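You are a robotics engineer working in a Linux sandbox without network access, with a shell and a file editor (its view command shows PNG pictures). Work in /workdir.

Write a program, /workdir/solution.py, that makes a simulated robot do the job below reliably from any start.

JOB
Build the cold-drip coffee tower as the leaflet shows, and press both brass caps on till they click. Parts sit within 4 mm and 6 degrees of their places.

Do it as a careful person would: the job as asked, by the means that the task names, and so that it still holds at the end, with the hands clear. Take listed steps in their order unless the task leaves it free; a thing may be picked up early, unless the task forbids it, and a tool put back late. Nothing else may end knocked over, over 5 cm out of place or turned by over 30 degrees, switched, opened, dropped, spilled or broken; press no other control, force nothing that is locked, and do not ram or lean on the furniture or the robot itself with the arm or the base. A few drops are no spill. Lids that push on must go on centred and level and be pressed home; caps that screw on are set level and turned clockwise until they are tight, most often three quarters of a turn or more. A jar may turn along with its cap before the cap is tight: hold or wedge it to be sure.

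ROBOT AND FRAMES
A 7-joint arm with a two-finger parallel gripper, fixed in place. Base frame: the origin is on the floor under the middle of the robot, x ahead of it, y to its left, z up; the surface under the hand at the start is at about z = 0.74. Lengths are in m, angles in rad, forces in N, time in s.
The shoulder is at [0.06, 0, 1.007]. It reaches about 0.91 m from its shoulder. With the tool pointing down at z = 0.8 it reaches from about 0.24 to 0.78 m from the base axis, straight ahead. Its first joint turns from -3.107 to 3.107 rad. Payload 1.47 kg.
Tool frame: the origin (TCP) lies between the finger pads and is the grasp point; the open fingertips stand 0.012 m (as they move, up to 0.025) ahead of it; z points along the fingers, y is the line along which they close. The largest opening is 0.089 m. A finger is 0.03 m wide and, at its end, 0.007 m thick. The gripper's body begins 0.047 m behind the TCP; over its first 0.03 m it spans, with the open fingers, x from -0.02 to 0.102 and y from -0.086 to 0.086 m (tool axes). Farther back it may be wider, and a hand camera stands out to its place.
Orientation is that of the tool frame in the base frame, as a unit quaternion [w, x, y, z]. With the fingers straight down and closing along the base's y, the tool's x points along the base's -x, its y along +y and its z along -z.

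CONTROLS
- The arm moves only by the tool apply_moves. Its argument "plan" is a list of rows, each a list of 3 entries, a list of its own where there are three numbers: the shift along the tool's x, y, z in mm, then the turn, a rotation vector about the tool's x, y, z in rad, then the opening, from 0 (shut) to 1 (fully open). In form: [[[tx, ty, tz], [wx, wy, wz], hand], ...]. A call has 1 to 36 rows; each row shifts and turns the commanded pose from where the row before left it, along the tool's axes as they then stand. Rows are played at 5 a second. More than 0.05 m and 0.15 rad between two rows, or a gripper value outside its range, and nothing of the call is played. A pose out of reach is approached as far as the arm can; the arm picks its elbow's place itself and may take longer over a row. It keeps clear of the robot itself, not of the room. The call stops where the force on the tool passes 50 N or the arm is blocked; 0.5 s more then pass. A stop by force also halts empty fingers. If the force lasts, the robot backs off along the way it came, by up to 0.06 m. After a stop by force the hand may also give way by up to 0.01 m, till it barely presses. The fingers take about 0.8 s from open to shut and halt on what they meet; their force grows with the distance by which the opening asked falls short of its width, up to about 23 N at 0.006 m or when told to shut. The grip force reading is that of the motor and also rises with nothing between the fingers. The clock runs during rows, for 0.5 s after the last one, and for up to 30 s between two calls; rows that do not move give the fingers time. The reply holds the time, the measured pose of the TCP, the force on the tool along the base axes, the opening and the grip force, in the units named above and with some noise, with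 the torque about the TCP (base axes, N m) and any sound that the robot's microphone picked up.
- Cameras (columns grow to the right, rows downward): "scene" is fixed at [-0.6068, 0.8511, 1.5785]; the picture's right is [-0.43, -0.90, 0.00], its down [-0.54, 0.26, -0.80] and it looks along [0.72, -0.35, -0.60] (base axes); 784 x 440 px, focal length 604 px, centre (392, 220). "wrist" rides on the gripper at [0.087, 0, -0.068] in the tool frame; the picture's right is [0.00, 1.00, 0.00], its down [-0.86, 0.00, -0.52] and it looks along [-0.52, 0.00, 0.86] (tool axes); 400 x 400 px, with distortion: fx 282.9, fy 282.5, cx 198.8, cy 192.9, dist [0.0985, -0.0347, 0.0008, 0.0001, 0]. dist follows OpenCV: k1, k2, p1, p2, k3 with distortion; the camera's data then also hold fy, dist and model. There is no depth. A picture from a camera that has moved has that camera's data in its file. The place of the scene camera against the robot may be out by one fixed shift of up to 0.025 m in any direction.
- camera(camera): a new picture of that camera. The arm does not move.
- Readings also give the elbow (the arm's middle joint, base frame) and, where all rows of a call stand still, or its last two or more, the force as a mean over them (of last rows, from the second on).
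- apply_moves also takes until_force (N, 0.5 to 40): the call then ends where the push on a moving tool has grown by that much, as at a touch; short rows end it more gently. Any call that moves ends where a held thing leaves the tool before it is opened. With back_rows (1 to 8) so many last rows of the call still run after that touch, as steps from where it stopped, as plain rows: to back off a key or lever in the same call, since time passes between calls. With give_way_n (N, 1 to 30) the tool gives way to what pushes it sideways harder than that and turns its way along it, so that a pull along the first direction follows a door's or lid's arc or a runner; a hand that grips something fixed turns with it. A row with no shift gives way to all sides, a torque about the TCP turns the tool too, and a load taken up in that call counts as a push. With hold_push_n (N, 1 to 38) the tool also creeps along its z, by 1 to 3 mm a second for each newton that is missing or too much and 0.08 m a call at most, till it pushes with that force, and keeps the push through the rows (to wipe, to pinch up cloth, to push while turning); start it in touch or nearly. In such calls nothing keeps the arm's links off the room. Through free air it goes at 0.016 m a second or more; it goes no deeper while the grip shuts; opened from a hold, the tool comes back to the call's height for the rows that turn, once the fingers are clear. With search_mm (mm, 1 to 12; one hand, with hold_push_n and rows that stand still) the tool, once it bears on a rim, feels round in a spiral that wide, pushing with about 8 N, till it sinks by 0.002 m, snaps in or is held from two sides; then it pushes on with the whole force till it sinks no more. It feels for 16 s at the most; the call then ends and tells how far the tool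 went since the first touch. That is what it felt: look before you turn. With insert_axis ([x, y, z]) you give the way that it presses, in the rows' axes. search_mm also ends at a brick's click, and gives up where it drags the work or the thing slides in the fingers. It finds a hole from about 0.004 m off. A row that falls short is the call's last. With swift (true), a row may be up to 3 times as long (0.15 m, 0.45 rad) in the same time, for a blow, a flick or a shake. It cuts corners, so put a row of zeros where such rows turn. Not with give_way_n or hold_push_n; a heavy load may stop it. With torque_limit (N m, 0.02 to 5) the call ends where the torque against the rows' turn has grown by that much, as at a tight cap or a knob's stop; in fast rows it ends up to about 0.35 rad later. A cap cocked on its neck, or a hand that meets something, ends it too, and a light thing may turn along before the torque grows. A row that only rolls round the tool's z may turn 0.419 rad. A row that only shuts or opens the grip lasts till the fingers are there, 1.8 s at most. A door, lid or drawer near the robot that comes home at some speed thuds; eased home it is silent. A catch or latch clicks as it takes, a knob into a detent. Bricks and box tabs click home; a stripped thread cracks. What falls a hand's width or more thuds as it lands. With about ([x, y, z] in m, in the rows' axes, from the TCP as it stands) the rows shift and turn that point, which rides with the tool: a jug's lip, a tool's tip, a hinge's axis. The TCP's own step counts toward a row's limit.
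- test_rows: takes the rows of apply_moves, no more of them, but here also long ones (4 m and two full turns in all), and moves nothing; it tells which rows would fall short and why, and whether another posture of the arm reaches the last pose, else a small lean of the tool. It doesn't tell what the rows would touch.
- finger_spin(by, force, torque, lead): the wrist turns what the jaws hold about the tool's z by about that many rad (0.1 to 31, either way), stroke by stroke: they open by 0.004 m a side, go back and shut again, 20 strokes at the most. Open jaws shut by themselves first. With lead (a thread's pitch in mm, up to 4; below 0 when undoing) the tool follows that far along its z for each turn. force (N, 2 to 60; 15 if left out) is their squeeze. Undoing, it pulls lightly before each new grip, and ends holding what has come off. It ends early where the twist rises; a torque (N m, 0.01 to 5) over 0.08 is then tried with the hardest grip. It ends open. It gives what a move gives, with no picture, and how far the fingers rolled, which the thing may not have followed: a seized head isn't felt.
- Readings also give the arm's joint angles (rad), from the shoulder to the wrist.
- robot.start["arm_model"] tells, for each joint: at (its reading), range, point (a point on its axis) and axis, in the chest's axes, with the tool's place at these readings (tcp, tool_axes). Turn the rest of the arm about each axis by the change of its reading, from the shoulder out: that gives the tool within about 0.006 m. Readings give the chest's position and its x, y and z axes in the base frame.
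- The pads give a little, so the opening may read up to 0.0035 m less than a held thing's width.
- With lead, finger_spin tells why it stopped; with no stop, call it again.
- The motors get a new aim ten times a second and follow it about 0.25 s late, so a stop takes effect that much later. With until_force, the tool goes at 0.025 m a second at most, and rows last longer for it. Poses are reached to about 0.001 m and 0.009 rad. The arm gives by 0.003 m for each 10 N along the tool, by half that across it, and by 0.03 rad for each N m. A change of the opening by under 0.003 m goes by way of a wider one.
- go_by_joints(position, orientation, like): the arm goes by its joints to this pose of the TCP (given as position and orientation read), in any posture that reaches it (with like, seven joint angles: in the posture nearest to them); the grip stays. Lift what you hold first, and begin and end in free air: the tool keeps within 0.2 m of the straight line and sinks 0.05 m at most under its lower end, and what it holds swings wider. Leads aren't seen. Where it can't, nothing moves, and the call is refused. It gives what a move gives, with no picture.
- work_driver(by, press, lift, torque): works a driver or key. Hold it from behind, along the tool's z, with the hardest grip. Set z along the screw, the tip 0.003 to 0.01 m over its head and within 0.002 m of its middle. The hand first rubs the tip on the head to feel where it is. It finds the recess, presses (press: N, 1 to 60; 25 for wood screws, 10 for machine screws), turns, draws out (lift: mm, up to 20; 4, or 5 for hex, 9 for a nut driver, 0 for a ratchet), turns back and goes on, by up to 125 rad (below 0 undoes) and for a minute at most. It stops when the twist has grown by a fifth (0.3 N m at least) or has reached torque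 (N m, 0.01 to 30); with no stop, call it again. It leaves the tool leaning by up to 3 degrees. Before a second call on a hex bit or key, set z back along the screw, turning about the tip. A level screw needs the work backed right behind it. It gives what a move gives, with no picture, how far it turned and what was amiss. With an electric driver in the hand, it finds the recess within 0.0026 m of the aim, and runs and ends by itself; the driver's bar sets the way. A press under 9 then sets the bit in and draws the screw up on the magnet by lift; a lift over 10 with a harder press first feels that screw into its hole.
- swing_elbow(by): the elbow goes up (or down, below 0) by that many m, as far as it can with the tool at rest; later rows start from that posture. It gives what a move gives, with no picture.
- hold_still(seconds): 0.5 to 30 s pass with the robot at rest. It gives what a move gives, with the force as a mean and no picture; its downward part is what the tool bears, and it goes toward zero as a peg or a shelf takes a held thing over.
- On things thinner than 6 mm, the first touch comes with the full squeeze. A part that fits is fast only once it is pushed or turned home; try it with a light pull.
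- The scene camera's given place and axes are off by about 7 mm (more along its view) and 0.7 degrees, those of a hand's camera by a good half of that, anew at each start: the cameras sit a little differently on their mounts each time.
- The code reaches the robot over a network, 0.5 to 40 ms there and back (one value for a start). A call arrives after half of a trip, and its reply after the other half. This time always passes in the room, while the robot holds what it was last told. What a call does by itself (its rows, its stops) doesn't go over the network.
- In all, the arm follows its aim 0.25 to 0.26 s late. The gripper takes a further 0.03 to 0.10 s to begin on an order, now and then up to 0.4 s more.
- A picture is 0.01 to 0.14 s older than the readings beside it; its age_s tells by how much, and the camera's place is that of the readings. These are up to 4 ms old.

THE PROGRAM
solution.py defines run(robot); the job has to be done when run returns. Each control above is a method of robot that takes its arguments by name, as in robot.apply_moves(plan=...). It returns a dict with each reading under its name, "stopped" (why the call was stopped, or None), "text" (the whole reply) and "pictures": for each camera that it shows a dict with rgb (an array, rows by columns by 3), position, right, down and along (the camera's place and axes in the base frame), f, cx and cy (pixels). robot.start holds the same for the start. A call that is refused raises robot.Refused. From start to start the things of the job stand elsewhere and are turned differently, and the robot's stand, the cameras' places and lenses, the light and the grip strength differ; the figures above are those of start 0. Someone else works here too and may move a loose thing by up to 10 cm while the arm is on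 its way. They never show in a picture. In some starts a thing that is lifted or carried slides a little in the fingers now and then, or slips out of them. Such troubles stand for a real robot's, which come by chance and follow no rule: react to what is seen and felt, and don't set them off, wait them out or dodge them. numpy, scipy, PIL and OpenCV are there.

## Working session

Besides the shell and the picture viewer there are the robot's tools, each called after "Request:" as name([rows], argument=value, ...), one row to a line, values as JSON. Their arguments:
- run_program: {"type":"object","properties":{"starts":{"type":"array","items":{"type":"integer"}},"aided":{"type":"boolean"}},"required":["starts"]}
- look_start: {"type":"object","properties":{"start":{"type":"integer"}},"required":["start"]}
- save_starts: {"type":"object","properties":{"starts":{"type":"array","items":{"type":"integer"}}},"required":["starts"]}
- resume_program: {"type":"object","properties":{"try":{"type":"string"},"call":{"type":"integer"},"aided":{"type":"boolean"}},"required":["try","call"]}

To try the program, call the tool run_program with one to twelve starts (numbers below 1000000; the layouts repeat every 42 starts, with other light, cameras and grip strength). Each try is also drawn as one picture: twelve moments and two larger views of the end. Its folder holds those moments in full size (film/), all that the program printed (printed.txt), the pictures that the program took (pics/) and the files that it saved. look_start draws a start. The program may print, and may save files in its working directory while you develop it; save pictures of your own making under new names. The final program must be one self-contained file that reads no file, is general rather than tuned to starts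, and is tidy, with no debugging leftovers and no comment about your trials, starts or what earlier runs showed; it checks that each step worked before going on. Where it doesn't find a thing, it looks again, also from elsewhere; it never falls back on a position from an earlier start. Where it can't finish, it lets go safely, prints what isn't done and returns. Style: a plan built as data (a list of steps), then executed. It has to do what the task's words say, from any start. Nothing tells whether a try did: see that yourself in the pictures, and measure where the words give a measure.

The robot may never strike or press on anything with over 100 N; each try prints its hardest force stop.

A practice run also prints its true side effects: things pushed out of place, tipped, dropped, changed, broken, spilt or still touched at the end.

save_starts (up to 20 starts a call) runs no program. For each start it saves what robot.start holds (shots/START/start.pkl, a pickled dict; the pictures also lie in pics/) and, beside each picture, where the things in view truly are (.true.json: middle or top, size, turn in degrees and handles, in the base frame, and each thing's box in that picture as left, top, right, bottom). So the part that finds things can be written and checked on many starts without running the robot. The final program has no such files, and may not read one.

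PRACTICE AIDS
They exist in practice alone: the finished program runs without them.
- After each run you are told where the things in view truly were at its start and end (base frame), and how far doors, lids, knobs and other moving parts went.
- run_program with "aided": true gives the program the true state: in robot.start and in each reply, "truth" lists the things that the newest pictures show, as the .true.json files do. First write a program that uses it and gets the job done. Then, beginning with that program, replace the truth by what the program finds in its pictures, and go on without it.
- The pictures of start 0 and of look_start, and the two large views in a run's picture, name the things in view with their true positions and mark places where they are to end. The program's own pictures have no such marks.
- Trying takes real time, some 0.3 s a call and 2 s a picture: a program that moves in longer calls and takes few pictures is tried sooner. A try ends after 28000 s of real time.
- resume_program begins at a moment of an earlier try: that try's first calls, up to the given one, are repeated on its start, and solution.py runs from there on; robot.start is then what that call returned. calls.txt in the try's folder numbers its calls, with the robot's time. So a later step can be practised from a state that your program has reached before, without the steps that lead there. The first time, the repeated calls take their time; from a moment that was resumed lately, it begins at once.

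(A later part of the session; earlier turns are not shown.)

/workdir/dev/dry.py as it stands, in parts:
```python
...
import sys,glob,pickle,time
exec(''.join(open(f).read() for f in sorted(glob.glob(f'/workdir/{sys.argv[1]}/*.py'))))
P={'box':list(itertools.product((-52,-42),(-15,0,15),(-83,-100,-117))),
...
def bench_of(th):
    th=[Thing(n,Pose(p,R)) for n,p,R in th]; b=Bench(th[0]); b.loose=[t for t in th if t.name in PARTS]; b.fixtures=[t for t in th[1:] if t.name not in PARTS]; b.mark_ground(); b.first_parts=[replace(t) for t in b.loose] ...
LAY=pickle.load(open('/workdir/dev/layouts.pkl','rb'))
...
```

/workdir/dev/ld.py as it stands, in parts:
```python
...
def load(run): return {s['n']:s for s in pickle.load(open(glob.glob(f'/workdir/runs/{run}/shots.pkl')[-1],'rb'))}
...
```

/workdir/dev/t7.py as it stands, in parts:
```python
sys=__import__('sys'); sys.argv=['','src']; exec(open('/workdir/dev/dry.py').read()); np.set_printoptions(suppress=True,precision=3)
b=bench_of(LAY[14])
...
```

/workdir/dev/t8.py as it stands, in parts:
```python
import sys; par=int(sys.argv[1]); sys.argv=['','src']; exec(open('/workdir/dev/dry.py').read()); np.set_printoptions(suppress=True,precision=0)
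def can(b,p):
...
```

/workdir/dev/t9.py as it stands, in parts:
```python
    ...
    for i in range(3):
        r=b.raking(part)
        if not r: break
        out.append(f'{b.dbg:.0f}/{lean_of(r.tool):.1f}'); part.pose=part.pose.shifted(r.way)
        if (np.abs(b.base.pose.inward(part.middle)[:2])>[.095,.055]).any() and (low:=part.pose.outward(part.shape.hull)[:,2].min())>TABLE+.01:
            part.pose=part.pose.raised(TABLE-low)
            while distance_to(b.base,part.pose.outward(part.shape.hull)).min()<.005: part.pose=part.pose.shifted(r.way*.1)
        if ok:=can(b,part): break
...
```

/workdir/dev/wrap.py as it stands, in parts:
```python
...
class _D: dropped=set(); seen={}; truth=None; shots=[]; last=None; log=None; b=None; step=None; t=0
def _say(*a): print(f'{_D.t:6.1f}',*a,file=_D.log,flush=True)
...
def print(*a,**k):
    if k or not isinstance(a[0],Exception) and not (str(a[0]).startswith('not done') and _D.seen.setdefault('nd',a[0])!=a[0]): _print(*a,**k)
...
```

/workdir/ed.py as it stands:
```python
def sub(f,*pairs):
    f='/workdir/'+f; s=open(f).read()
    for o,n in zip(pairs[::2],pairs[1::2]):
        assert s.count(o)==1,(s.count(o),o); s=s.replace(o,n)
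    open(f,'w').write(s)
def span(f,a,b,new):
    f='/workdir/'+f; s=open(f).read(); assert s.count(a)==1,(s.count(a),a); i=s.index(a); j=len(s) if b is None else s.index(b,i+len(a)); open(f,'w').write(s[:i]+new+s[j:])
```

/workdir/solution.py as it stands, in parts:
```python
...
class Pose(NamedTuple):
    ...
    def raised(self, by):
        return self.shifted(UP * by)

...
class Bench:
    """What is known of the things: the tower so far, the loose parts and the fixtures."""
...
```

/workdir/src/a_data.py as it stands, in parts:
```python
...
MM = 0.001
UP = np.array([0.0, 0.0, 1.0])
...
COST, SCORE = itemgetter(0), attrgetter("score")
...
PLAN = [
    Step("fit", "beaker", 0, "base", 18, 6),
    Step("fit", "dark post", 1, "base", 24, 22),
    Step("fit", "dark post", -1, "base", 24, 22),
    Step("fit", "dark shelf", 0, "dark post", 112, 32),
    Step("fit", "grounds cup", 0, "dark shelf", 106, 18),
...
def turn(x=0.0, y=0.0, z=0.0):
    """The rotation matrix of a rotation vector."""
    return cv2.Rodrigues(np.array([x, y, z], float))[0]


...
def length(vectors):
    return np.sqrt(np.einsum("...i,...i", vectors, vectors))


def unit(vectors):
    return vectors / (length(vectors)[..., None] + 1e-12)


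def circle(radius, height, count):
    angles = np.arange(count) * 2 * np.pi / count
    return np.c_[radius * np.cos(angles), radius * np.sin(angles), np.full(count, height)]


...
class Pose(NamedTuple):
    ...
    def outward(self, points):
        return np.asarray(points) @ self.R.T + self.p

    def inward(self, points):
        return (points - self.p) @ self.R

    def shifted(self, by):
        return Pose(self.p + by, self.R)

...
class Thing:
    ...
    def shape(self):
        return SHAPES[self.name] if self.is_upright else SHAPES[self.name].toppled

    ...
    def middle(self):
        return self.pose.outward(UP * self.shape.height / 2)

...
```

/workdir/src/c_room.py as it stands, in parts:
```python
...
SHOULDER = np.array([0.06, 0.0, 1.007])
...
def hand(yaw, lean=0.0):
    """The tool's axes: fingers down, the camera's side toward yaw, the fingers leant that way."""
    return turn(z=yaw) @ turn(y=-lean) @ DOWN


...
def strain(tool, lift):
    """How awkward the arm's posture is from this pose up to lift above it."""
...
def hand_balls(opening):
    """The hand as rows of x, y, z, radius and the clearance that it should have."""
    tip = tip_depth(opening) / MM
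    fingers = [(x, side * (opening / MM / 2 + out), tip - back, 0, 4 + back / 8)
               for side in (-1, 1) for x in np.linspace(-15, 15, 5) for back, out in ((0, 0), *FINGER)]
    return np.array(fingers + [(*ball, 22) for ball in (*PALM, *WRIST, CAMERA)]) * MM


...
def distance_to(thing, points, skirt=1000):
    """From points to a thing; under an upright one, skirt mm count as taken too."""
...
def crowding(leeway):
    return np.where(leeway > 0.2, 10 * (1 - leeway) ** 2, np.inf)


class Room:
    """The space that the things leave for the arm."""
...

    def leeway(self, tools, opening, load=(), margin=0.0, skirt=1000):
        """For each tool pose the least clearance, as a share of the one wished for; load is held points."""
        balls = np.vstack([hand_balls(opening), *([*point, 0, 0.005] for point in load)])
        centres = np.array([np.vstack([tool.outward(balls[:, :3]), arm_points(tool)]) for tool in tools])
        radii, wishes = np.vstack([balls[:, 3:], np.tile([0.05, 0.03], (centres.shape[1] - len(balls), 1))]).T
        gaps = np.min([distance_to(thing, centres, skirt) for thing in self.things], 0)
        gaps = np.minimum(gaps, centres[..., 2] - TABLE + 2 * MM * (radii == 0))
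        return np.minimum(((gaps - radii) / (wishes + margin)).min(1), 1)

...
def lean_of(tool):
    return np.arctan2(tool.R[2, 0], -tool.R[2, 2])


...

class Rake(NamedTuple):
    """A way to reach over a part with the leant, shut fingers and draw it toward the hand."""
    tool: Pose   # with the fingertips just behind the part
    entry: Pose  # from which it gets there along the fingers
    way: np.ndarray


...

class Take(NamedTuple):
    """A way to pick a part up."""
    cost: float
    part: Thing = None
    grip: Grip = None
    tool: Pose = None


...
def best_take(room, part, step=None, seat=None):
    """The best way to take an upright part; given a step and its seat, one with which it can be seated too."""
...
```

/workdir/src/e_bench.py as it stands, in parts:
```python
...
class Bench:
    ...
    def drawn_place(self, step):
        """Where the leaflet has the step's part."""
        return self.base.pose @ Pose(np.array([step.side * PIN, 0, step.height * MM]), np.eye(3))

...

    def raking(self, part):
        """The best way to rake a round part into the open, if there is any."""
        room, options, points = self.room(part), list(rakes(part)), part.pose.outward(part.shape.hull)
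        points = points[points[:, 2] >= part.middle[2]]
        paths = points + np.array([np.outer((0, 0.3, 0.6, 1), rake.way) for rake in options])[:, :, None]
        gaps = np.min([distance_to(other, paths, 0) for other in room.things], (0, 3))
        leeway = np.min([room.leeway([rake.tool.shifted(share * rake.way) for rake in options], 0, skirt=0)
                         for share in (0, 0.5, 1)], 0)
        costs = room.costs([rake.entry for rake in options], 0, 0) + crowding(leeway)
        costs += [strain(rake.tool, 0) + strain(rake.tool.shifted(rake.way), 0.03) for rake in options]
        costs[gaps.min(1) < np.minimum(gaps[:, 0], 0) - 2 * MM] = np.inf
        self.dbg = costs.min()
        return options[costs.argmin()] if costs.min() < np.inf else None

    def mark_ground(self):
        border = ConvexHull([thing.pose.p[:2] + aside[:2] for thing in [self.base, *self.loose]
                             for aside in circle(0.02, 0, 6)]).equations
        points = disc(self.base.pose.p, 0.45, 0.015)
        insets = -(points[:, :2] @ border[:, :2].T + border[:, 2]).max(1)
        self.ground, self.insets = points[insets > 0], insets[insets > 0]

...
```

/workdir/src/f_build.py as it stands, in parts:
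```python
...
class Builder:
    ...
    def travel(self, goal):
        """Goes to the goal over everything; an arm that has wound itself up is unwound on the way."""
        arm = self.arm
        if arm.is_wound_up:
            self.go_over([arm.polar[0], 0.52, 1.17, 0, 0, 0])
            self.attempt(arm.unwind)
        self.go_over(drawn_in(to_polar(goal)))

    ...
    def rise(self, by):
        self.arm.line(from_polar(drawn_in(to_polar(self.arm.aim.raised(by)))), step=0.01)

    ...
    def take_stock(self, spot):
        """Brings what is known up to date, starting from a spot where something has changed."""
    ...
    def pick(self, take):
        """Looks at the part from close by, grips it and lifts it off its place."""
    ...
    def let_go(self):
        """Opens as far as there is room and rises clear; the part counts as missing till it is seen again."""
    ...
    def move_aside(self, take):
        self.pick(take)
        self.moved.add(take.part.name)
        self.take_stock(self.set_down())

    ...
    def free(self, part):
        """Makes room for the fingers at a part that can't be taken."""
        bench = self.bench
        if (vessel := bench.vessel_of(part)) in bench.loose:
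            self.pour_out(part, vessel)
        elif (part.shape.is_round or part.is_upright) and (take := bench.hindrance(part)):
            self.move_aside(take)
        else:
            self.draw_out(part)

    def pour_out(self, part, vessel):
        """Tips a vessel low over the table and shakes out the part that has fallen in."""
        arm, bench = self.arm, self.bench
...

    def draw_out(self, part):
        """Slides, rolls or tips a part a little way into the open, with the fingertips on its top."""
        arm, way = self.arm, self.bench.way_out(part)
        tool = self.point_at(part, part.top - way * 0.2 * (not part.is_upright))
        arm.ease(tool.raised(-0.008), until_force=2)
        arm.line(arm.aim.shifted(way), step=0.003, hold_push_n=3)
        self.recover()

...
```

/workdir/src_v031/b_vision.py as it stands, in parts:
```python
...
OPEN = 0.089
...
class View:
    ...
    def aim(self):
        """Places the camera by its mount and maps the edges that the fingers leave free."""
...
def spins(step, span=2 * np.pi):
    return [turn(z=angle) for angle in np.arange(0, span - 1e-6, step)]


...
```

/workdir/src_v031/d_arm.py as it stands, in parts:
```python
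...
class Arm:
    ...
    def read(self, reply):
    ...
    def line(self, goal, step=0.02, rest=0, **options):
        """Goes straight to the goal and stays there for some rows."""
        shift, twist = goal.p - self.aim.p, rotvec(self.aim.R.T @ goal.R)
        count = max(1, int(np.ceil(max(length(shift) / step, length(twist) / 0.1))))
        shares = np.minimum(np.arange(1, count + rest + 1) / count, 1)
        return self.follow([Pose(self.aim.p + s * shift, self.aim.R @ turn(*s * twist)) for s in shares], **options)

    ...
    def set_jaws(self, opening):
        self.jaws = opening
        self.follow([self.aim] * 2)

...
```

```bash
cd /workdir && export OMP_NUM_THREADS=1 OPENBLAS_NUM_THREADS=1 && python - <<'E'
from ed import *
span('src/c_room.py','class Rake(','class Take(','''class Push(NamedTuple):
    """A way to push a part along with the shut fingers."""
    cost: float
    entry: Pose = None  # the tool's pose clear of any shelf overhead
    start: Pose = None
    end: Pose = None


def best_push(room, part, way):
    fingers = np.array([ball[:3] for ball in hand_balls(0) if not ball[3]])
    heights = part.pose.outward(part.shape.hull)[:, 2]
    backs = -np.outer(np.arange(0, 0.09, 0.003), unit(way))
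    slants = [(lean, 0) for lean in (0, 0.3, -0.3, -0.5, 0.6, -0.7, 0.9, -0.9)]
    slants += itertools.product((0.4, 0, -0.4), (0.4, -0.4, 0.8, -0.8))
    starts, depths = [], (heights.min() + 4 * MM, heights.max() - 7 * MM)
    for (lean, roll), spin, depth in itertools.product(slants, spins(np.pi / 12), depths):
        axes = spin @ turn(x=roll) @ hand(0, lean)
        points = fingers @ axes.T
        tips = points[points[:, 2] < points[:, 2].min() + 8 * MM]
        place = np.r_[part.middle[:2] - tips[:, :2].mean(0), depth - tips[:, 2].min()]
        is_clear = distance_to(part, place + points + backs[:, None], 0).min(1) > 4 * MM
        starts.append(Pose(place + backs[is_clear.argmax()], axes))
    starts = [start for start in starts if strain(start, 0) + strain(start.shifted(way), 0) < np.inf]
    if not starts:
        return Push(np.inf)
    entries = [start.shifted(-0.09 * start.R[:, 2]) for start in starts]
    leeway = np.min([room.leeway([start.shifted(share * way) for start in starts], 0, skirt=0)
                     for share in (0, 0.5, 1)], 0)
    costs = crowding(leeway) + room.costs(entries, 0, 0)
    return Push(costs.min(), entries[best := costs.argmin()], starts[best], starts[best].shifted(way))


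''')
span('src/e_bench.py','    def raking(self','    def mark_ground','''    def pushing(self, part):
        """The best way to push a round part away from the tower's walls."""
        room, points = self.room(part), part.pose.outward(part.shape.hull)
        points = points[points[:, 2] >= part.middle[2]]
        walls = [thing for thing in room.things if thing is not self.base]
        def gap(way, things, skirt):
            return min(distance_to(thing, points + way, skirt).min() for thing in things)
        best = Push(np.inf)
        for way in sorted(circle(0.04, 0, 24), key=lambda way: -gap(way, walls, 1000)):
            gain = gap(way, walls, 1000) - gap(0, walls, 1000)
            if gain > 0.002 and min(gap(share * way, room.things, 0) for share in (0.2, 0.4, 0.7, 1)) > min(0, gap(0, room.things, 0)) - 2 * MM:
                best = best_push(room, part, way)
                if best.cost < np.inf:
                    break
        return best

''')
sub('dev/t9.py','r=b.raking(part)','r=b.pushing(part)','if not r: break','if r.cost==np.inf: break\n        way=(r.end.p-r.start.p)*.87','{b.dbg:.0f}/{lean_of(r.tool):.1f}','{r.cost:.0f}/{lean_of(r.start):.1f}','shifted(r.way)','shifted(way)','r.way*.1','way*.1')
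E
(timeout 570 python dev/t9.py 0 > /tmp/d0 2>&1 & timeout 570 python dev/t9.py 1 > /tmp/d1 2>&1; wait); cat /tmp/d0 /tmp/d1
```

```text
0 mesh filter [ 27. -42.] tilt 122 far 48 False
2 brass cap [50. 20.] tilt 180 far -6 False
4 brass cap [ 7. 45.] tilt 180 far 35 False
4 brass cap [81. 75.] tilt 180 far 111 False
4 flask lid [-37.  40.] tilt 141 far -0 False 5/0.0
6 brass cap [-42. -40.] tilt 90 far 43 False
8 brass cap [-35. -20.] tilt 90 far 16 False
10 mesh filter [113. -15.] tilt 122 far 57 True
12 brass cap [ 63. -30.] tilt 132 far 42 False
12 brass cap [55. 21.] tilt 0 far -10 False
14 brass cap [-21.  65.] tilt 0 far 9 False
16 flask lid [148.   5.] tilt 0 far 143 False
18 brass cap [-71. -91.] tilt 90 far 86 True 12/0.0 12/0.0
18 dripper [-77. -93.] tilt 180 far 88 True 9/0.0 6/0.0
22 brass cap [18. 34.] tilt 90 far -32 False
28 brass cap [ 85. -38.] tilt 180 far 69 False 5/0.0
30 brass cap [-35. -27.] tilt 90 far 19 False
32 brass cap [ 83. -95.] tilt 180 far 106 False
32 dripper [-71. -49.] tilt 90 far 46 False
34 flask lid [-143.  -58.] tilt 141 far 132 True
36 brass cap [-32. -24.] tilt 132 far 24 False
36 mesh filter [62. 20.] tilt 122 far -15 False
Counter({('old', False, 'new', False): 18, ('old', False, 'new', True): 16, ('old', True, 'new', False): 4, ('old', True, 'new', True): 3}) 362
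3 brass cap [-22.  28.] tilt 0 far -32 False
5 brass cap [-37. -29.] tilt 180 far 16 False
7 brass cap [-78. -18.] tilt 180 far -10 False 6/0.4
11 brass cap [ 39. -42.] tilt 132 far 53 False
19 brass cap [-29.  36.] tilt 132 far -37 False
21 brass cap [-51. -19.] tilt 180 far 4 False
21 brass cap [ 70. -79.] tilt 90 far 98 False
25 brass cap [-28. -40.] tilt 0 far 32 False
27 dripper [-57. -30.] tilt 180 far 15 False
29 brass cap [-68. -98.] tilt 132 far 81 False
33 brass cap [-22. -32.] tilt 0 far 34 False
33 brass cap [-45.  24.] tilt 132 far -19 False
37 brass cap [85. 16.] tilt 180 far 85 False
37 mesh filter [134. -38.] tilt 180 far 116 True
Counter({('old', False, 'new', False): 13, ('old', False, 'new', True): 13, ('old', True, 'new', True): 5, ('old', True, 'new', False): 1}) 334
```

```bash
cd /workdir && export OMP_NUM_THREADS=1 OPENBLAS_NUM_THREADS=1 && python - <<'E'
from ed import *
sub('src/c_room.py','''margin=0.0, skirt=1000):
        """For each tool pose the least clearance, as a share of the one wished for; load is held points."""''',
'''margin=0.0, by_feel=False):
        """For each tool pose the least clearance, as a share of the one wished for; load is held points.

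        A hand that goes by feel may come closer, and under shelves.
        """''',
'distance_to(thing, centres, skirt) for','distance_to(thing, centres, 0 if by_feel else 1000) for',
'((gaps - radii) /','((gaps - radii * (0.75 if by_feel else 1)) /','0, skirt=0)','0, by_feel=True)',
'''    costs = crowding(leeway) + room.costs(entries, 0, 0)
''','''    costs = crowding(leeway)
    costs[ok] += room.costs([entries[i] for i in ok], 0, 0) if len(ok := np.flatnonzero(leeway > 0.2)) else 0
'''.replace('    costs[ok] += room.costs([entries[i] for i in ok], 0, 0) if len(ok := np.flatnonzero(leeway > 0.2)) else 0','    ok = np.flatnonzero(leeway > 0.2)\n    costs[ok] += room.costs([entries[i] for i in ok], 0, 0)'))
sub('src/e_bench.py','''        for way in sorted(circle(0.04, 0, 24), key=lambda way: -gap(way, walls, 1000)):
            gain = gap(way, walls, 1000) - gap(0, walls, 1000)
''','''        def merit(way):
            spot = part.middle + way
            return gap(way, walls, 1000) + 0.3 * length(spot - self.base.pose.p) - 0.3 * length(spot - SHOULDER)
        for way in sorted(circle(0.04, 0, 24), key=merit, reverse=True):
            gain = merit(way) - merit(0)
''')
E
(timeout 575 python dev/t9.py 0 > /tmp/d0 2>&1 & timeout 575 python dev/t9.py 1 > /tmp/d1 2>&1; wait); cat /tmp/d0 /tmp/d1
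```

```text
2 brass cap [50. 20.] tilt 180 far -6 False
8 brass cap [-35. -20.] tilt 90 far 16 False
12 brass cap [ 63. -30.] tilt 132 far 42 False
12 brass cap [55. 21.] tilt 0 far -10 False
14 brass cap [-21.  65.] tilt 0 far 9 False
18 brass cap [-71. -91.] tilt 90 far 86 True
18 dripper [-77. -93.] tilt 180 far 88 True
30 brass cap [-35. -27.] tilt 90 far 19 False
32 brass cap [ 83. -95.] tilt 180 far 106 False
32 dripper [-71. -49.] tilt 90 far 46 False 5/0.4 4/-0.3
34 flask lid [-143.  -58.] tilt 141 far 132 True
36 brass cap [-32. -24.] tilt 132 far 24 False
36 mesh filter [62. 20.] tilt 122 far -15 False
Counter({('old', False, 'new', True): 24, ('old', False, 'new', False): 10, ('old', True, 'new', True): 4, ('old', True, 'new', False): 3}) 327
3 brass cap [-22.  28.] tilt 0 far -32 False
5 brass cap [-37. -29.] tilt 180 far 16 False
11 brass cap [ 39. -42.] tilt 132 far 53 False 10/0.0 8/0.4 3/0.6
21 brass cap [-51. -19.] tilt 180 far 4 False
21 brass cap [ 70. -79.] tilt 90 far 98 False
25 brass cap [-28. -40.] tilt 0 far 32 False
29 brass cap [-68. -98.] tilt 132 far 81 False
33 brass cap [-22. -32.] tilt 0 far 34 False
33 brass cap [-45.  24.] tilt 132 far -19 False
37 brass cap [85. 16.] tilt 180 far 85 False
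37 mesh filter [134. -38.] tilt 180 far 116 True
Counter({('old', False, 'new', True): 16, ('old', False, 'new', False): 10, ('old', True, 'new', True): 5, ('old', True, 'new', False): 1}) 305
```

```bash
cd /workdir && export OMP_NUM_THREADS=1 OPENBLAS_NUM_THREADS=1 && cat > dev/t10.py <<'E'
import sys; sys.argv=['','src']; code=open('/workdir/dev/dry.py').read().replace("""sorted(glob.glob(f'/workdir/{sys.argv[1]}/*.py'))))""","""sorted(glob.glob(f'/workdir/{sys.argv[1]}/*.py'))).replace("    return Push(costs.min()","    i=leeway.argmax(); print('  way',(way@b.base.pose.R)[:2]*1000,len(starts),'lee %.2f'%leeway[i],len(ok),min(room.things,key=lambda t:Room([t]).leeway([starts[i],starts[i].shifted(way)],0,by_feel=True).min()).name,'cost %.1f'%costs.min(),end=';')\\n    return Push(costs.min()"))""")
exec(code); np.set_printoptions(suppress=True,precision=0)
for lay,k,pose in pickle.load(open(f'/workdir/dev/hard0.pkl','rb')):
    if lay not in(2,8,12,14,18,30): continue
    b=bench_of(LAY[lay]); st=PLAN[k]
    for s in PLAN[:k]:
        if s.action=='fit': b.loose.remove(next(p for p in b.loose if p.name==s.part)); b.fitted[s]=Thing(s.part,b.drawn_place(s))
    part=next(p for p in b.loose if p.name==st.part); part.pose=Pose(*pose); at=b.base.pose.inward(part.middle)[:2]*1000
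    if round(at[0]) not in(50,-35,55,-21,-71): continue
    print('\n',lay,at); b.pushing(part)
E
python dev/t10.py
```

```text
 2 [50. 20.]
  way [-0. 40.] 682 lee -0.73 0 pale post cost inf;  way [10. 39.] 685 lee -0.53 0 grounds cup cost inf;  way [-10.  39.] 683 lee -0.67 0 dark post cost inf;  way [20. 35.] 681 lee -0.08 0 dark post cost inf;  way [-20.  35.] 680 lee -1.00 0 dark post cost inf;  way [28. 28.] 679 lee -0.19 0 dark shelf cost inf;  way [-28.  28.] 684 lee -1.00 0 dark post cost inf;  way [35. 20.] 679 lee -0.20 0 beaker cost inf;  way [39. 10.] 693 lee -0.14 0 beaker cost inf;  way [-35.  20.] 689 lee -0.91 0 dark shelf cost inf;  way [40.  0.] 692 lee -0.16 0 beaker cost inf;  way [-39.  10.] 688 lee -0.59 0 dark post cost inf;
 8 [-35. -20.]
  way [-12. -38.] 513 lee -0.68 0 dark post cost inf;  way [ -2. -40.] 514 lee -0.70 0 dark post cost inf;  way [-21. -34.] 518 lee -0.58 0 pale post cost inf;  way [  9. -39.] 513 lee -0.71 0 dark shelf cost inf;  way [-29. -27.] 523 lee -0.67 0 pale post cost inf;  way [ 19. -35.] 511 lee -0.80 0 dark post cost inf;  way [-35. -19.] 523 lee -0.78 0 grounds cup cost inf;  way [ 27. -29.] 516 lee -0.77 0 dark post cost inf;  way [-39.  -9.] 524 lee -0.64 0 dark post cost inf;  way [ 34. -21.] 522 lee -0.84 0 dark shelf cost inf;  way [-9. 39.] 489 lee -0.67 0 dark post cost inf;  way [ 2. 40.] 489 lee -0.64 0 dark post cost inf;  way [-19.  35.] 491 lee -0.55 0 dark post cost inf;  way [12. 38.] 491 lee -0.62 0 dark post cost inf;  way [ 38. -12.] 524 lee -0.65 0 dark post cost inf;
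 12 [55. 21.]
  way [ 0. 40.] 564 lee -0.52 0 dark post cost inf;  way [11. 39.] 568 lee -0.70 0 dark post cost inf;  way [-10.  39.] 566 lee -1.00 0 dark post cost inf;  way [20. 34.] 575 lee -0.46 0 dark shelf cost inf;  way [-20.  35.] 564 lee -1.11 0 dark post cost inf;  way [29. 28.] 596 lee -0.25 0 pale post cost inf;  way [-28.  29.] 566 lee -1.12 0 dark post cost inf;  way [35. 20.] 600 lee -0.08 0 beaker cost inf;  way [39. 10.] 619 lee -0.15 0 beaker cost inf;  way [40. -0.] 614 lee -0.05 0 dark post cost inf;  way [-34.  20.] 572 lee -1.05 0 dark post cost inf;  way [-39.  11.] 596 lee -0.38 0 dark shelf cost inf;
 14 [-21.  65.]
  way [-12.  38.] 650 lee -1.90 0 base cost inf;  way [-2. 40.] 646 lee -1.90 0 base cost inf;  way [-22.  34.] 648 lee -1.79 0 dark shelf cost inf;  way [ 8. 39.] 640 lee -1.89 0 base cost inf;  way [-30.  27.] 636 lee -1.61 0 base cost inf;  way [18. 36.] 632 lee -1.73 0 dark shelf cost inf;  way [-36.  18.] 619 lee -1.27 0 base cost inf;  way [27. 30.] 629 lee -1.65 0 base cost inf;  way [-39.   8.] 612 lee -0.48 0 base cost inf;  way [34. 22.] 631 lee -1.43 0 mesh filter cost inf;  way [38. 12.] 627 lee -0.56 0 base cost inf;
 18 [-71. -91.]

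 30 [-35. -27.]
  way [ -9. -39.] 693 lee -0.16 0 beaker cost inf;  way [  2. -40.] 696 lee -0.15 0 beaker cost inf;  way [-18. -35.] 681 lee -0.22 0 beaker cost inf;  way [ 12. -38.] 696 lee -0.37 0 dark shelf cost inf;  way [-27. -29.] 683 lee -0.13 0 beaker cost inf;  way [ 21. -34.] 690 lee -0.43 0 water flask cost inf;  way [-34. -21.] 686 lee -0.06 0 dark shelf cost inf;  way [ 29. -27.] 684 lee -0.41 0 dark post cost inf;  way [-38. -12.] 688 lee -0.06 0 beaker cost inf;  way [-40.  -2.] 685 lee -0.13 0 beaker cost inf;  way [ 35. -18.] 682 lee -0.20 0 grounds cup cost inf;  way [39. -9.] 684 lee -0.08 0 beaker cost inf;
```

```bash
cd /workdir && export OMP_NUM_THREADS=1 OPENBLAS_NUM_THREADS=1 && python - <<'E'
from ed import *
span('src/c_room.py','class Push(','class Take(','''class Push(NamedTuple):
    """A way to push a part along with the shut fingers."""
    cost: float
    tool: Pose = None  # just behind the part
    way: np.ndarray = None

    @property
    def entry(self):
        """The tool's pose from which the fingers slide in."""
        return self.tool.shifted(-0.09 * self.tool.R[:, 2])


def pushes(part, way):
    """Ways to push a part this way: at its foot or its top, square or glancing, with the hand at any slant."""
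    fingers = np.array([ball[:3] for ball in hand_balls(0) if not ball[3]])
    heights = part.pose.outward(part.shape.hull)[:, 2]
    backs, left = -np.outer(np.arange(0, 0.09, 0.002), unit(way)), unit(np.cross(UP, way))
    slants = [(lean, 0) for lean in (0, 0.3, -0.3, -0.5, 0.6, -0.7, 0.9, -0.9)]
    slants += itertools.product((0.4, 0, -0.4), (0.4, -0.4, 0.8, -0.8))
    for (lean, roll), spin in itertools.product(slants, spins(np.pi / 12)):
        axes = spin @ turn(x=roll) @ hand(0, lean)
        points = fingers @ axes.T
        tips = points[points[:, 2] < points[:, 2].min() + 8 * MM]
        for depth, aside in itertools.product((heights.min() + 4 * MM, heights.max() - 7 * MM), (0, -8, 8)):
            place = np.r_[part.middle[:2] - tips[:, :2].mean(0), depth - tips[:, 2].min()] + aside * MM * left
            is_clear = distance_to(part, place + points + backs[:, None], 0).min(1) > 2 * MM
            yield Push(abs(aside) / 2 + 100 * (depth - heights.min()), Pose(place + backs[is_clear.argmax()], axes), way)


def best_push(room, part, way):
    options = list(pushes(part, way))
    for share in (0, 0.5, 1):
        leeway = room.leeway([push.tool.shifted(share * way) for push in options], 0, by_feel=True)
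        options = [push._replace(cost=push.cost + (cost + strain(push.tool.shifted(share * way), 0)) / 2)
                   for push, cost in zip(options, crowding(leeway)) if cost < np.inf]
        if not options:
            return Push(np.inf)
    costs = room.costs([push.entry for push in options], 0, 0)
    return min((push._replace(cost=push.cost + cost) for push, cost in zip(options, costs)), key=COST)


''')
span('src/e_bench.py','    def pushing(self','    def mark_ground','''    def pushing(self, part):
        """The best way to push a round part into the open: off other things, off the tower, and within reach."""
        room, points = self.room(part), part.pose.outward(part.shape.hull)
        points = points[points[:, 2] >= part.middle[2]]

        def gap(way):
            return min(distance_to(thing, points + way, 0).min() for thing in room.things)

        def openness(way):
            spot, others = part.middle + way, self.room(part, self.base).things
            return (min(distance_to(thing, points + way).min() for thing in others)
                    + 0.3 * length(spot - self.base.pose.p) - 0.3 * max(0.5, length((spot - SHOULDER)[:2])))

        best = Push(np.inf)
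        for way in sorted(circle(0.04, 0, 24) @ self.base.pose.R.T, key=openness, reverse=True):
            shortfall = 200 * (0.06 + openness(0) - openness(way))
            is_free = min(gap(share * way) for share in (0.2, 0.4, 0.7, 1)) > min(0, gap(0)) - 2 * MM
            if is_free and shortfall < min(12, best.cost):
                push = best_push(room, part, way)
                best = min(best, push._replace(cost=push.cost + shortfall), key=COST)
        return best

''')
sub('src/f_build.py','''            self.move_aside(take)
        else:
            self.draw_out(part)
''','''            self.move_aside(take)
        elif part.shape.is_round and (push := bench.pushing(part)).cost < np.inf:
            self.push_out(part, push)
        else:
            self.draw_out(part)
''','''    def draw_out(self, part):''','''    def push_out(self, part, push):
        """Pushes a part along as far as it goes lightly, and takes the fingers back the way they came."""
        arm, bench = self.arm, self.bench
        bench.snags.append(push.entry)
        arm.jaws = 0
        self.travel(push.entry)
        arm.line(push.tool, step=0.004, until_force=3)
        behind = arm.aim.shifted(-MM * push.tool.R[:, 2])
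        if length(behind.p - push.tool.p) < 8 * MM:
            arm.line(behind)
            arm.line(behind.shifted(push.way), step=0.003, until_force=3)
            arm.line(behind, step=0.005)
        arm.line(push.entry, step=0.01)
        bench.axes[part.name] = part.pose.R[:, 2]
        bench.loose.remove(part)
        self.rise(0.2)
        arm.set_jaws(OPEN)
        self.take_stock(part.middle + 0.6 * push.way)

    def draw_out(self, part):''')
sub('dev/t9.py','way=(r.end.p-r.start.p)*.87','way=r.way*.87','r.start','r.tool')
E
(timeout 1500 python dev/t9.py 0 > /tmp/d0 2>&1 & timeout 1500 python dev/t9.py 1 > /tmp/d1 2>&1; wait); cat /tmp/d0 /tmp/d1
```

```text
Still running in the background as job /tmp/bash_jobs.1000/6d14191588d8 (pid 11270).
```

```bash
cat /tmp/d0 /tmp/d1
```

```text
8 brass cap [-35. -20.] tilt 90 far 16 False
18 brass cap [-71. -91.] tilt 90 far 86 True 22/0.0
18 dripper [-77. -93.] tilt 180 far 88 True
28 brass cap [ 85. -38.] tilt 180 far 69 False 8/-0.4 15/0.4 11/0.9
32 brass cap [ 83. -95.] tilt 180 far 106 False
32 dripper [-71. -49.] tilt 90 far 46 False 14/0.4 14/0.4
36 brass cap [-32. -24.] tilt 132 far 24 False
Counter({('old', False, 'new', True): 29, ('old', True, 'new', True): 5, ('old', False, 'new', False): 5, ('old', True, 'new', False): 2}) 1392
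5 brass cap [-37. -29.] tilt 180 far 16 False
21 brass cap [-51. -19.] tilt 180 far 4 False
21 brass cap [ 70. -79.] tilt 90 far 98 False
33 brass cap [-22. -32.] tilt 0 far 34 False
37 brass cap [85. 16.] tilt 180 far 85 False 15/-0.7
37 mesh filter [134. -38.] tilt 180 far 116 True
Counter({('old', False, 'new', True): 21, ('old', True, 'new', True): 5, ('old', False, 'new', False): 5, ('old', True, 'new', False): 1}) 887
```

```bash
cd /workdir && export OMP_NUM_THREADS=1 OPENBLAS_NUM_THREADS=1 && python - <<'E'
from ed import *
sub('src/c_room.py','for push in options], 0, 0)','for push in options], OPEN, 0)',
'''            yield Push(abs(aside) / 2 + 100 * (depth - heights.min()), Pose(place + backs[is_clear.argmax()], axes), way)
''','''            cost = abs(aside) / 2 + 100 * (depth - heights.min())
            yield Push(cost, Pose(place + backs[is_clear.argmax()], axes), way)
''')
sub('src/f_build.py','''        self.rise(0.2)
        arm.set_jaws(OPEN)''','''        arm.set_jaws(OPEN)''')
E
cat > dev/plant.py <<'E'

# dev: leaves the caps on the base before the dark shelf goes on
_fit0=Builder.fit; _D.planted=0; _turn0=Bench.turning; _early0=Builder.fetch_early
Bench.turning=lambda b,p,*a: Take(np.inf) if p.name=='brass cap' and PLAN.index(_D.step)<10 else _turn0(b,p,*a)
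def _early(s,step):
    if _D.planted: return
    _early0(s,step)
Builder.fetch_early=_early
def _plant(s,step):
    b=s.bench; _D.step=step
    if step.part!='dark shelf' or _D.planted>=2: return _fit0(s,step)
    s.tries[step]-=1; _D.planted+=1
    cap=max((p for p in b.loose if p.name=='brass cap'),key=lambda p:length(p.middle-b.base.pose.p)); rng=np.random.default_rng(int(s.arm.pose.p[0]**2*1e9))
    s.pick(best_take(b.room(cap),cap))
    for i in range(2000):
        xy=np.array([rng.uniform(.02,.082)*(-1)**_D.planted,rng.uniform(-.042,.042)]); tilt=rng.choice([0,.9,1.0,-.8,-.9]); R=turn(z=rng.uniform(0,7))@turn(y=tilt)
        q=Pose(b.base.pose.outward([*xy,.024+(.011 if tilt==0 else .021)])-R[:,2]*.0085,R); tool=q@s.grip.tool
        if min(distance_to(o,q.outward(cap.shape.hull)).min() for o in b.things if o is not cap)>.002 and b.room(cap).costs([tool],.028,.06)[0]<7 and (tilt or i>300 or rng.random()<.1): break
    _say('PLANT',xy*1000,tilt)
    s.travel(tool.raised(.03)); s.arm.line(tool,step=.004,until_force=3); s.let_go(); s.take_stock(q.p)
Builder.fit=_plant
E
./mk.sh; cat dev/plant.py >> solution.py; cat sumlog.sh short.sh
```

```text
2185 solution.py
#!/bin/bash
for d in runs/$1*; do echo "-- $d"; grep -h -E "TROUBLE|TRUTH MOVED|REFUSED|Error|INJECT|FELT|LOWER.*False|draw_out.*hold" $d/log.txt | sed -E 's/ p=.*HEARD/ HEARD/; s/TRUTH MOVED/>/; s/TROUBLE/!/; s/the arm was stopped on its way: stopped in row [0-9]+: the held.*/REAL SLIP/; s/the arm was stopped on its way: //; s/; the comm.*//; s/\. +/ /g; s/\.\]/]/; s/^ *([0-9]+)\.[0-9] +/\1 /' | grep -v "! the held thing left the tool" | uniq -f1 | head -${2:-8} | cut -c1-110; done
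#!/bin/bash
grep -h -E "INJECT|LEAD r=0.04 c=3|TAKE|TROUBLE|TRUTH MOVED|REFUSED|Error|pour_out<|draw_out<|FELT" runs/$1/log.txt | grep -v -E "s=0\.[12]" | sed -E 's/\[[-0-9. ]+\] \[[-0-9. ]+\] lean/lean/; s/ w [0-9]+ spare.*//; s/r=0.04 c=3 //; s/([0-9]{2})\.[0-9]?( |\])/\1\2/g; s/ +/ /g; s/<fit<attempt//; s/TRUTH MOVED/>/' | head -${2:-30} | cut -c1-140
```

Request:
run_program(starts=[14,3,8,21], aided=true)

```text
start 14: the program ran to its end; ended at 1320 s after 487 calls; force stops 1, the hardest at 64 N; side effects: none; picture: runs/037_start14/film.png
truly, at the start (base frame, m): tower base middle [0.303, 0.498, 0.764], turned -138.0 degrees; coffee beaker middle [0.153, 0.584, 0.781], turned 72.0 degrees; dark post middle [0.456, 0.317, 0.809], turned -41.0 degrees; pale post middle [0.522, 0.392, 0.8], turned -41.0 degrees; dark post middle [0.489, 0.354, 0.809], turned -41.0 degrees; pale post middle [0.555, 0.429, 0.8], turned -41.0 degrees; dark shelf middle [0.18, 0.7, 0.759], turned -42.0 degrees; pale shelf middle [0.317, 0.718, 0.756], turned 136.0 degrees; grounds cup middle [0.15, 0.431, 0.769], turned -11.0 degrees; mesh filter middle [0.278, 0.283, 0.756], turned 13.0 degrees; drip ring middle [0.44, 0.444, 0.75], turned -33.0 degrees; brass dripper middle [0.645, 0.527, 0.758], turned -123.0 degrees; water flask middle [0.499, 0.529, 0.779], turned -116.0 degrees; flask lid middle [0.032, 0.632, 0.755], turned -158.0 degrees; brass cap middle [0.412, 0.575, 0.75], turned 13.0 degrees; brass cap middle [0.385, 0.278, 0.75], turned -72.0 degrees
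truly, at the end (base frame, m): tower base middle [0.303, 0.498, 0.764], turned -138.0 degrees; coffee beaker middle [0.303, 0.499, 0.799], turned 47.0 degrees; dark post middle [0.255, 0.454, 0.826], turned -20.0 degrees; pale post middle [0.255, 0.454, 0.917], turned -10.0 degrees; dark post middle [0.352, 0.542, 0.826], turned -16.0 degrees; pale post middle [0.352, 0.542, 0.916], turned -19.0 degrees; dark shelf middle [0.303, 0.498, 0.86], turned 42.0 degrees; pale shelf middle [0.303, 0.498, 0.952], turned 42.0 degrees; grounds cup middle [0.304, 0.498, 0.875], turned -9.0 degrees; drip ring middle [0.304, 0.498, 0.904], turned -19.0 degrees; brass dripper middle [0.645, 0.527, 0.758], turned -123.0 degrees; water flask middle [0.499, 0.529, 0.779], turned -116.0 degrees; flask lid middle [0.032, 0.632, 0.755], turned -158.0 degrees; brass cap middle [0.343, 0.507, 0.774], turned -77.0 degrees; brass cap middle [0.352, 0.542, 0.966], turned -47.0 degrees
not done: fit brass cap
t 1320.3 pics 147 cpu 816

start 3: the program ran to its end; ended at 747 s after 373 calls; force stops 1, the hardest at 50 N; side effects: none; picture: runs/037_start3/film.png
truly, at the start (base frame, m): tower base middle [0.401, 0.431, 0.764], turned -52.0 degrees; coffee beaker middle [0.185, 0.446, 0.781], turned -51.0 degrees; dark post middle [0.555, 0.23, 0.809], turned -45.0 degrees; pale post middle [0.626, 0.301, 0.8], turned -45.0 degrees; dark post middle [0.59, 0.265, 0.809], turned -45.0 degrees; pale post middle [0.661, 0.336, 0.8], turned -45.0 degrees; dark shelf middle [0.23, 0.553, 0.759], turned -39.0 degrees; pale shelf middle [0.288, 0.624, 0.759], turned -39.0 degrees; grounds cup middle [0.22, 0.35, 0.769], turned -64.0 degrees; mesh filter middle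 [0.476, 0.522, 0.756], turned -21.0 degrees; drip ring middle [0.383, 0.26, 0.75], turned -52.0 degrees; brass dripper middle [0.468, 0.219, 0.76], turned 111.0 degrees; water flask middle [0.591, 0.393, 0.779], turned 113.0 degrees; flask lid middle [0.126, 0.51, 0.755], turned 11.0 degrees; brass cap middle [0.139, 0.395, 0.749], turned -141.0 degrees; brass cap middle [0.605, 0.203, 0.75], turned -167.0 degrees
truly, at the end (base frame, m): tower base middle [0.402, 0.431, 0.764], turned -51.0 degrees; coffee beaker middle [0.402, 0.432, 0.798], turned -72.0 degrees; dark post middle [0.443, 0.38, 0.826], turned -12.0 degrees; pale post middle [0.36, 0.482, 0.916], turned -56.0 degrees; dark post middle [0.36, 0.482, 0.826], turned -17.0 degrees; pale post middle [0.443, 0.38, 0.916], turned -116.0 degrees; dark shelf middle [0.402, 0.432, 0.859], turned 129.0 degrees; pale shelf middle [0.401, 0.432, 0.951], turned 129.0 degrees; grounds cup middle [0.402, 0.432, 0.874], turned -68.0 degrees; drip ring middle [0.403, 0.432, 0.903], turned -33.0 degrees; brass dripper middle [0.402, 0.432, 0.955], turned 130.0 degrees; water flask middle [0.402, 0.432, 0.998], turned -128.0 degrees; flask lid middle [0.402, 0.432, 1.042], turned 20.0 degrees; brass cap middle [0.443, 0.38, 0.966], turned -121.0 degrees; brass cap middle [0.36, 0.482, 0.966], turned -152.0 degrees
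t 747.0 pics 99 cpu 153

start 8: the program ran to its end; ended at 2064 s after 690 calls; force stops 0; side effects: none; picture: runs/037_start8/film.png
truly, at the start (base frame, m): tower base middle [0.4, 0.495, 0.764], turned -43.0 degrees; coffee beaker middle [0.219, 0.526, 0.781], turned 22.0 degrees; dark post middle [0.546, 0.299, 0.809], turned -48.0 degrees; pale post middle [0.621, 0.365, 0.8], turned -48.0 degrees; dark post middle [0.583, 0.332, 0.809], turned -48.0 degrees; pale post middle [0.658, 0.398, 0.8], turned -48.0 degrees; dark shelf middle [0.248, 0.651, 0.759], turned -36.0 degrees; pale shelf middle [0.405, 0.694, 0.755], turned 142.0 degrees; grounds cup middle [0.464, 0.216, 0.769], turned -101.0 degrees; mesh filter middle [0.295, 0.446, 0.756], turned -171.0 degrees; drip ring middle [0.377, 0.36, 0.75], turned -45.0 degrees; brass dripper middle [0.611, 0.462, 0.76], turned -49.0 degrees; water flask middle [0.479, 0.337, 0.779], turned 125.0 degrees; flask lid middle [0.17, 0.595, 0.755], turned -45.0 degrees; brass cap middle [0.492, 0.551, 0.75], turned -178.0 degrees; brass cap middle [0.322, 0.286, 0.75], turned 169.0 degrees
truly, at the end (base frame, m): tower base middle [0.4, 0.495, 0.764], turned -43.0 degrees; coffee beaker middle [0.399, 0.495, 0.798], turned 9.0 degrees; dark post middle [0.448, 0.45, 0.826], turned -32.0 degrees; pale post middle [0.351, 0.54, 0.916], turned -35.0 degrees; dark post middle [0.351, 0.539, 0.826], turned -21.0 degrees; pale post middle [0.448, 0.45, 0.916], turned -31.0 degrees; dark shelf middle [0.4, 0.494, 0.859], turned 137.0 degrees; pale shelf middle [0.4, 0.494, 0.951], turned 137.0 degrees; grounds cup middle [0.4, 0.495, 0.874], turned -83.0 degrees; drip ring middle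 [0.401, 0.495, 0.903], turned 12.0 degrees; brass dripper middle [0.4, 0.493, 0.955], turned 48.0 degrees; water flask middle [0.4, 0.492, 0.998], turned 119.0 degrees; flask lid middle [0.401, 0.493, 1.042], turned -47.0 degrees; brass cap middle [0.448, 0.45, 0.966], turned -95.0 degrees; brass cap middle [0.351, 0.54, 0.966], turned 76.0 degrees
t 2064.4 pics 208 cpu 1344

start 21: the program ran to its end; ended at 1550 s after 600 calls; force stops 0; side effects: none; picture: runs/037_start21/film.png
truly, at the start (base frame, m): tower base middle [0.343, 0.576, 0.764], turned -45.0 degrees; coffee beaker middle [0.097, 0.571, 0.781], turned -33.0 degrees; dark post middle [0.462, 0.361, 0.809], turned -51.0 degrees; pale post middle [0.539, 0.424, 0.8], turned -51.0 degrees; dark post middle [0.501, 0.393, 0.809], turned -51.0 degrees; pale post middle [0.578, 0.456, 0.8], turned -51.0 degrees; dark shelf middle [0.175, 0.699, 0.759], turned -45.0 degrees; pale shelf middle [0.24, 0.764, 0.759], turned -45.0 degrees; grounds cup middle [0.284, 0.437, 0.769], turned -44.0 degrees; mesh filter middle [0.212, 0.494, 0.756], turned -74.0 degrees; drip ring middle [0.414, 0.424, 0.75], turned -112.0 degrees; brass dripper middle [0.406, 0.665, 0.76], turned 12.0 degrees; water flask middle [0.387, 0.309, 0.779], turned 16.0 degrees; flask lid middle [0.037, 0.649, 0.755], turned 47.0 degrees; brass cap middle [0.282, 0.345, 0.75], turned 171.0 degrees; brass cap middle [0.471, 0.48, 0.75], turned 26.0 degrees
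truly, at the end (base frame, m): tower base middle [0.345, 0.577, 0.764], turned -44.0 degrees; coffee beaker middle [0.345, 0.577, 0.798], turned -37.0 degrees; dark post middle [0.392, 0.531, 0.826], turned -14.0 degrees; pale post middle [0.297, 0.622, 0.916], turned -27.0 degrees; dark post middle [0.297, 0.623, 0.826], turned 6.0 degrees; pale post middle [0.392, 0.531, 0.916], turned -155.0 degrees; dark shelf middle [0.344, 0.577, 0.859], turned -44.0 degrees; pale shelf middle [0.344, 0.577, 0.951], turned -44.0 degrees; grounds cup middle [0.344, 0.577, 0.874], turned 27.0 degrees; drip ring middle [0.344, 0.577, 0.903], turned -101.0 degrees; brass dripper middle [0.344, 0.577, 0.955], turned -55.0 degrees; water flask middle [0.344, 0.577, 0.998], turned 38.0 degrees; flask lid middle [0.344, 0.577, 1.042], turned 113.0 degrees; brass cap middle [0.297, 0.622, 0.966], turned -172.0 degrees; brass cap middle [0.392, 0.531, 0.966], turned 168.0 degrees
t 1550.2 pics 175 cpu 683
```

```bash
cd /workdir; for s in 14 3 8 21; do echo "-- $s"; grep -h -E "PLANT|TROUBLE|TRUTH MOVED brass cap|REFUSED|Error|blocked|passed 50|push_out<.*until_force|TAKE brass" runs/037_start$s/log.txt | sed -E "s/push_out<free<fit/PUSH/; s/\{'until_force': 3\}//; s/ err=.* F=/ F=/; s/ w=[0-9./-]+//; s/TRUTH MOVED brass cap/>/; s/\[[-0-9. ]+\] \[[-0-9. ]+\] lean/lean/; s/([0-9]{3})\.[0-9]?/\1/g; s/ +/ /g; s/stopped in row//" | cut -c1-150 | head -42; done
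```

```text
-- 14
 130 TAKE brass cap cost 0.2/0.0 lean 0.01 w 34 spare 54 yaw 0.9
 293 TAKE brass cap cost 0.1/0.0 lean -0.01 w 34 spare 186 yaw -0.0
 304 PLANT [-34.9 22.4] 0.0
 313 TROUBLE the arm was stopped on its way:  27: the force on the tool passed its limit at 64 N (the readings are from after the stop); the commanded
 378 TAKE brass cap cost 0.2/0.0 lean -0.00 w 34 spare 174 yaw 0.8
 395 PLANT [ 46.9 -24.1] 0.9
 682 TAKE brass cap cost 0.3/0.0 lean -0.00 w 34 spare 149 yaw -0.1
 749 #346 PUSH n=23 p=[382 522 800] F=[-0.1 0.1 0.5] 
 750 #348 > to [343 507 774] tilt 0
 752 #348 PUSH n=14 p=[371 503 801] F=[0. 0.4 0.1]  9: TOUCH 
 812 TROUBLE the brass cap can't be reached draw_out<free<fit<_new<_plant<attempt<build<run<run
 855 TROUBLE the brass cap can't be reached draw_out<free<fit<_new<_plant<attempt<build<run<run
 898 TROUBLE the brass cap can't be reached draw_out<free<fit<_new<_plant<attempt<build<run<run
 941 TROUBLE the brass cap can't be reached draw_out<free<fit<_new<_plant<attempt<build<run<run
 985 TROUBLE the brass cap can't be reached draw_out<free<fit<_new<_plant<attempt<build<run<run
1028 TROUBLE the brass cap can't be reached draw_out<free<fit<_new<_plant<attempt<build<run<run
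1071 TROUBLE the brass cap can't be reached draw_out<free<fit<_new<_plant<attempt<build<run<run
1114 TROUBLE the brass cap can't be reached draw_out<free<fit<_new<_plant<attempt<build<run<run
1157 TROUBLE the brass cap can't be reached draw_out<free<fit<_new<_plant<attempt<build<run<run
1200 TROUBLE the brass cap can't be reached draw_out<free<fit<_new<_plant<attempt<build<run<run
1244 TROUBLE the brass cap can't be reached draw_out<free<fit<_new<_plant<attempt<build<run<run
1287 TROUBLE the brass cap can't be reached draw_out<free<fit<_new<_plant<attempt<build<run<run
-- 3
 152 TAKE brass cap cost 1.1/0.0 lean -0.02 w 34 spare 140 yaw 0.3
 163 PLANT [-37.4 29.1] 0.9
 171 TROUBLE the arm was stopped on its way:  21: the force on the tool passed its limit at 50 N (the readings are from after the stop); the commanded
 270 TAKE brass cap cost 0.1/0.0 lean 0.05 w 34 spare 144 yaw 0.0
 291 PLANT [80.3 38.8] -0.8
 594 TAKE brass cap cost 0.3/0.0 lean -0.01 w 34 spare 221 yaw 0.0
 622 TAKE brass cap cost 6.4/3.4 lean -0.61 w 34 spare 203 yaw 1.8
-- 8
 133 TAKE brass cap cost 0.4/0.0 lean 0.00 w 34 spare 23 yaw 1.4
 304 TAKE brass cap cost 0.2/0.0 lean -0.00 w 34 spare 189 yaw -0.8
 316 PLANT [-79.8 -41.5] -0.9
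 374 TAKE brass cap cost 0.3/0.0 lean 0.01 w 34 spare 115 yaw 1.4
 408 PLANT [41.9 41.7] -0.8
 512 TROUBLE the arm was stopped on its way:  8: the held thing left the tool; the commanded pose is now the measured one travel<seat_held<fit<_new<_p
 822 #341 PUSH n=23 p=[475 488 795] F=[1. 0.1 0.8] 
 823 #343 > to [480 465 774] tilt 0
 824 #343 PUSH n=14 p=[478 479 796] F=[-0.4 -0.6 -0.9]  5: TOUCH 
 927 #363 PUSH n=23 p=[346 494 806] F=[ 0.4 -1. 1.1]  22: TOUCH 
1026 #382 PUSH n=23 p=[470 483 798] F=[1.1 0.5 0. ] 
1027 #384 > to [497 445 753] tilt 90
1030 #384 PUSH n=14 p=[492 449 799] F=[-0.1 1. 0.2] 
1133 #404 PUSH n=23 p=[340 502 801] F=[-0.1 0.2 0. ]  23: TOUCH 
1134 #406 > to [346 471 774] tilt 12
1137 #406 PUSH n=14 p=[328 464 803] F=[-1.4 0.2 2.8] 
1137 #407 > to [349 477 774] tilt 0
1201 TAKE brass cap cost 8.9/5.1 lean -0.45 w 34 spare 221 yaw 2.6
1253 TROUBLE the brass cap has slipped off the pads lower<_new<seat_held<fit<_new<_plant<attempt<build<run
1449 #484 PUSH n=23 p=[525 452 781] F=[-0.1 0.1 0.3] 
1450 #486 > to [490 438 753] tilt 90
1451 #486 PUSH n=14 p=[520 442 782] F=[-0.4 -0.6 0.2]  6: TOUCH 
1510 TAKE brass cap cost 1.4/0.0 lean 0.38 w 34 spare 101 yaw 1.2
1605 #523 PUSH n=23 p=[511 452 785] F=[ 0.2 -0.1 -0.2] 
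1606 #525 > to [486 433 753] tilt 98
1608 #525 PUSH n=14 p=[504 435 787] F=[-0.4 0.4 2.4]  8: TOUCH 
1707 #544 PUSH n=23 p=[513 445 780] F=[-0.4 0.9 0.5] 
1707 #546 > to [470 417 753] tilt 90
1711 #546 PUSH n=14 p=[499 414 780] F=[ 0.2 0.9 -1.1]  14: TOUCH 
1857 TAKE brass cap cost 9.5/1.7 lean 0.94 w 34 spare 105 yaw 1.6
1935 TAKE brass cap cost 0.4/0.0 lean -0.00 w 34 spare 185 yaw -0.4
-- 21
 164 TROUBLE the arm was stopped on its way:  8: the held thing left the tool; the commanded pose is now the measured one travel<set_down<move_aside<f
 473 TAKE brass cap cost 0.1/0.0 lean -0.01 w 34 spare 166 yaw -0.3
 484 PLANT [-31.5 25. ] 0.9
 495 #188 > to [239 526 750] tilt 180
 546 TAKE brass cap cost 0.2/0.0 lean 0.01 w 34 spare 92 yaw 0.9
 569 PLANT [80.6 38. ] -0.8
 843 TAKE brass cap cost 7.2/0.3 lean -0.21 w 34 spare 175 yaw 1.7
 935 TAKE brass cap cost 1.6/0.0 lean 0.73 w 34 spare 51 yaw 2.4
1015 TAKE brass cap cost 1.7/0.2 lean 0.08 w 34 spare 197 yaw 0.6
1050 TAKE brass cap cost 9.6/6.4 lean -0.61 w 34 spare 164 yaw 2.2
1064 #437 > to [273 609 774] tilt 0
1067 TROUBLE the fingers missed the brass cap _pick2<fit<_new<_plant<attempt<build<run<run<<module>
1163 #457 PUSH n=23 p=[288 585 793] F=[0.4 0.2 0.1] 
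1164 #459 > to [248 628 753] tilt 90
1167 #459 PUSH n=14 p=[252 605 794 ] F=[ 0.1 0.2 -0.2] 
1272 #480 PUSH n=23 p=[242 651 774 ] F=[-0.1 -0.5 0.5] 
1273 #482 > to [224 597 752] tilt 89
1276 #482 PUSH n=14 p=[215 621 772] F=[ 0.1 0.6 -0.3] 
1339 TAKE brass cap cost 4.0/2.4 lean 0.94 w 34 spare 29 yaw -2.0
1427 TAKE brass cap cost 0.4/0.0 lean 0.00 w 34 spare 211 yaw 0.6
```

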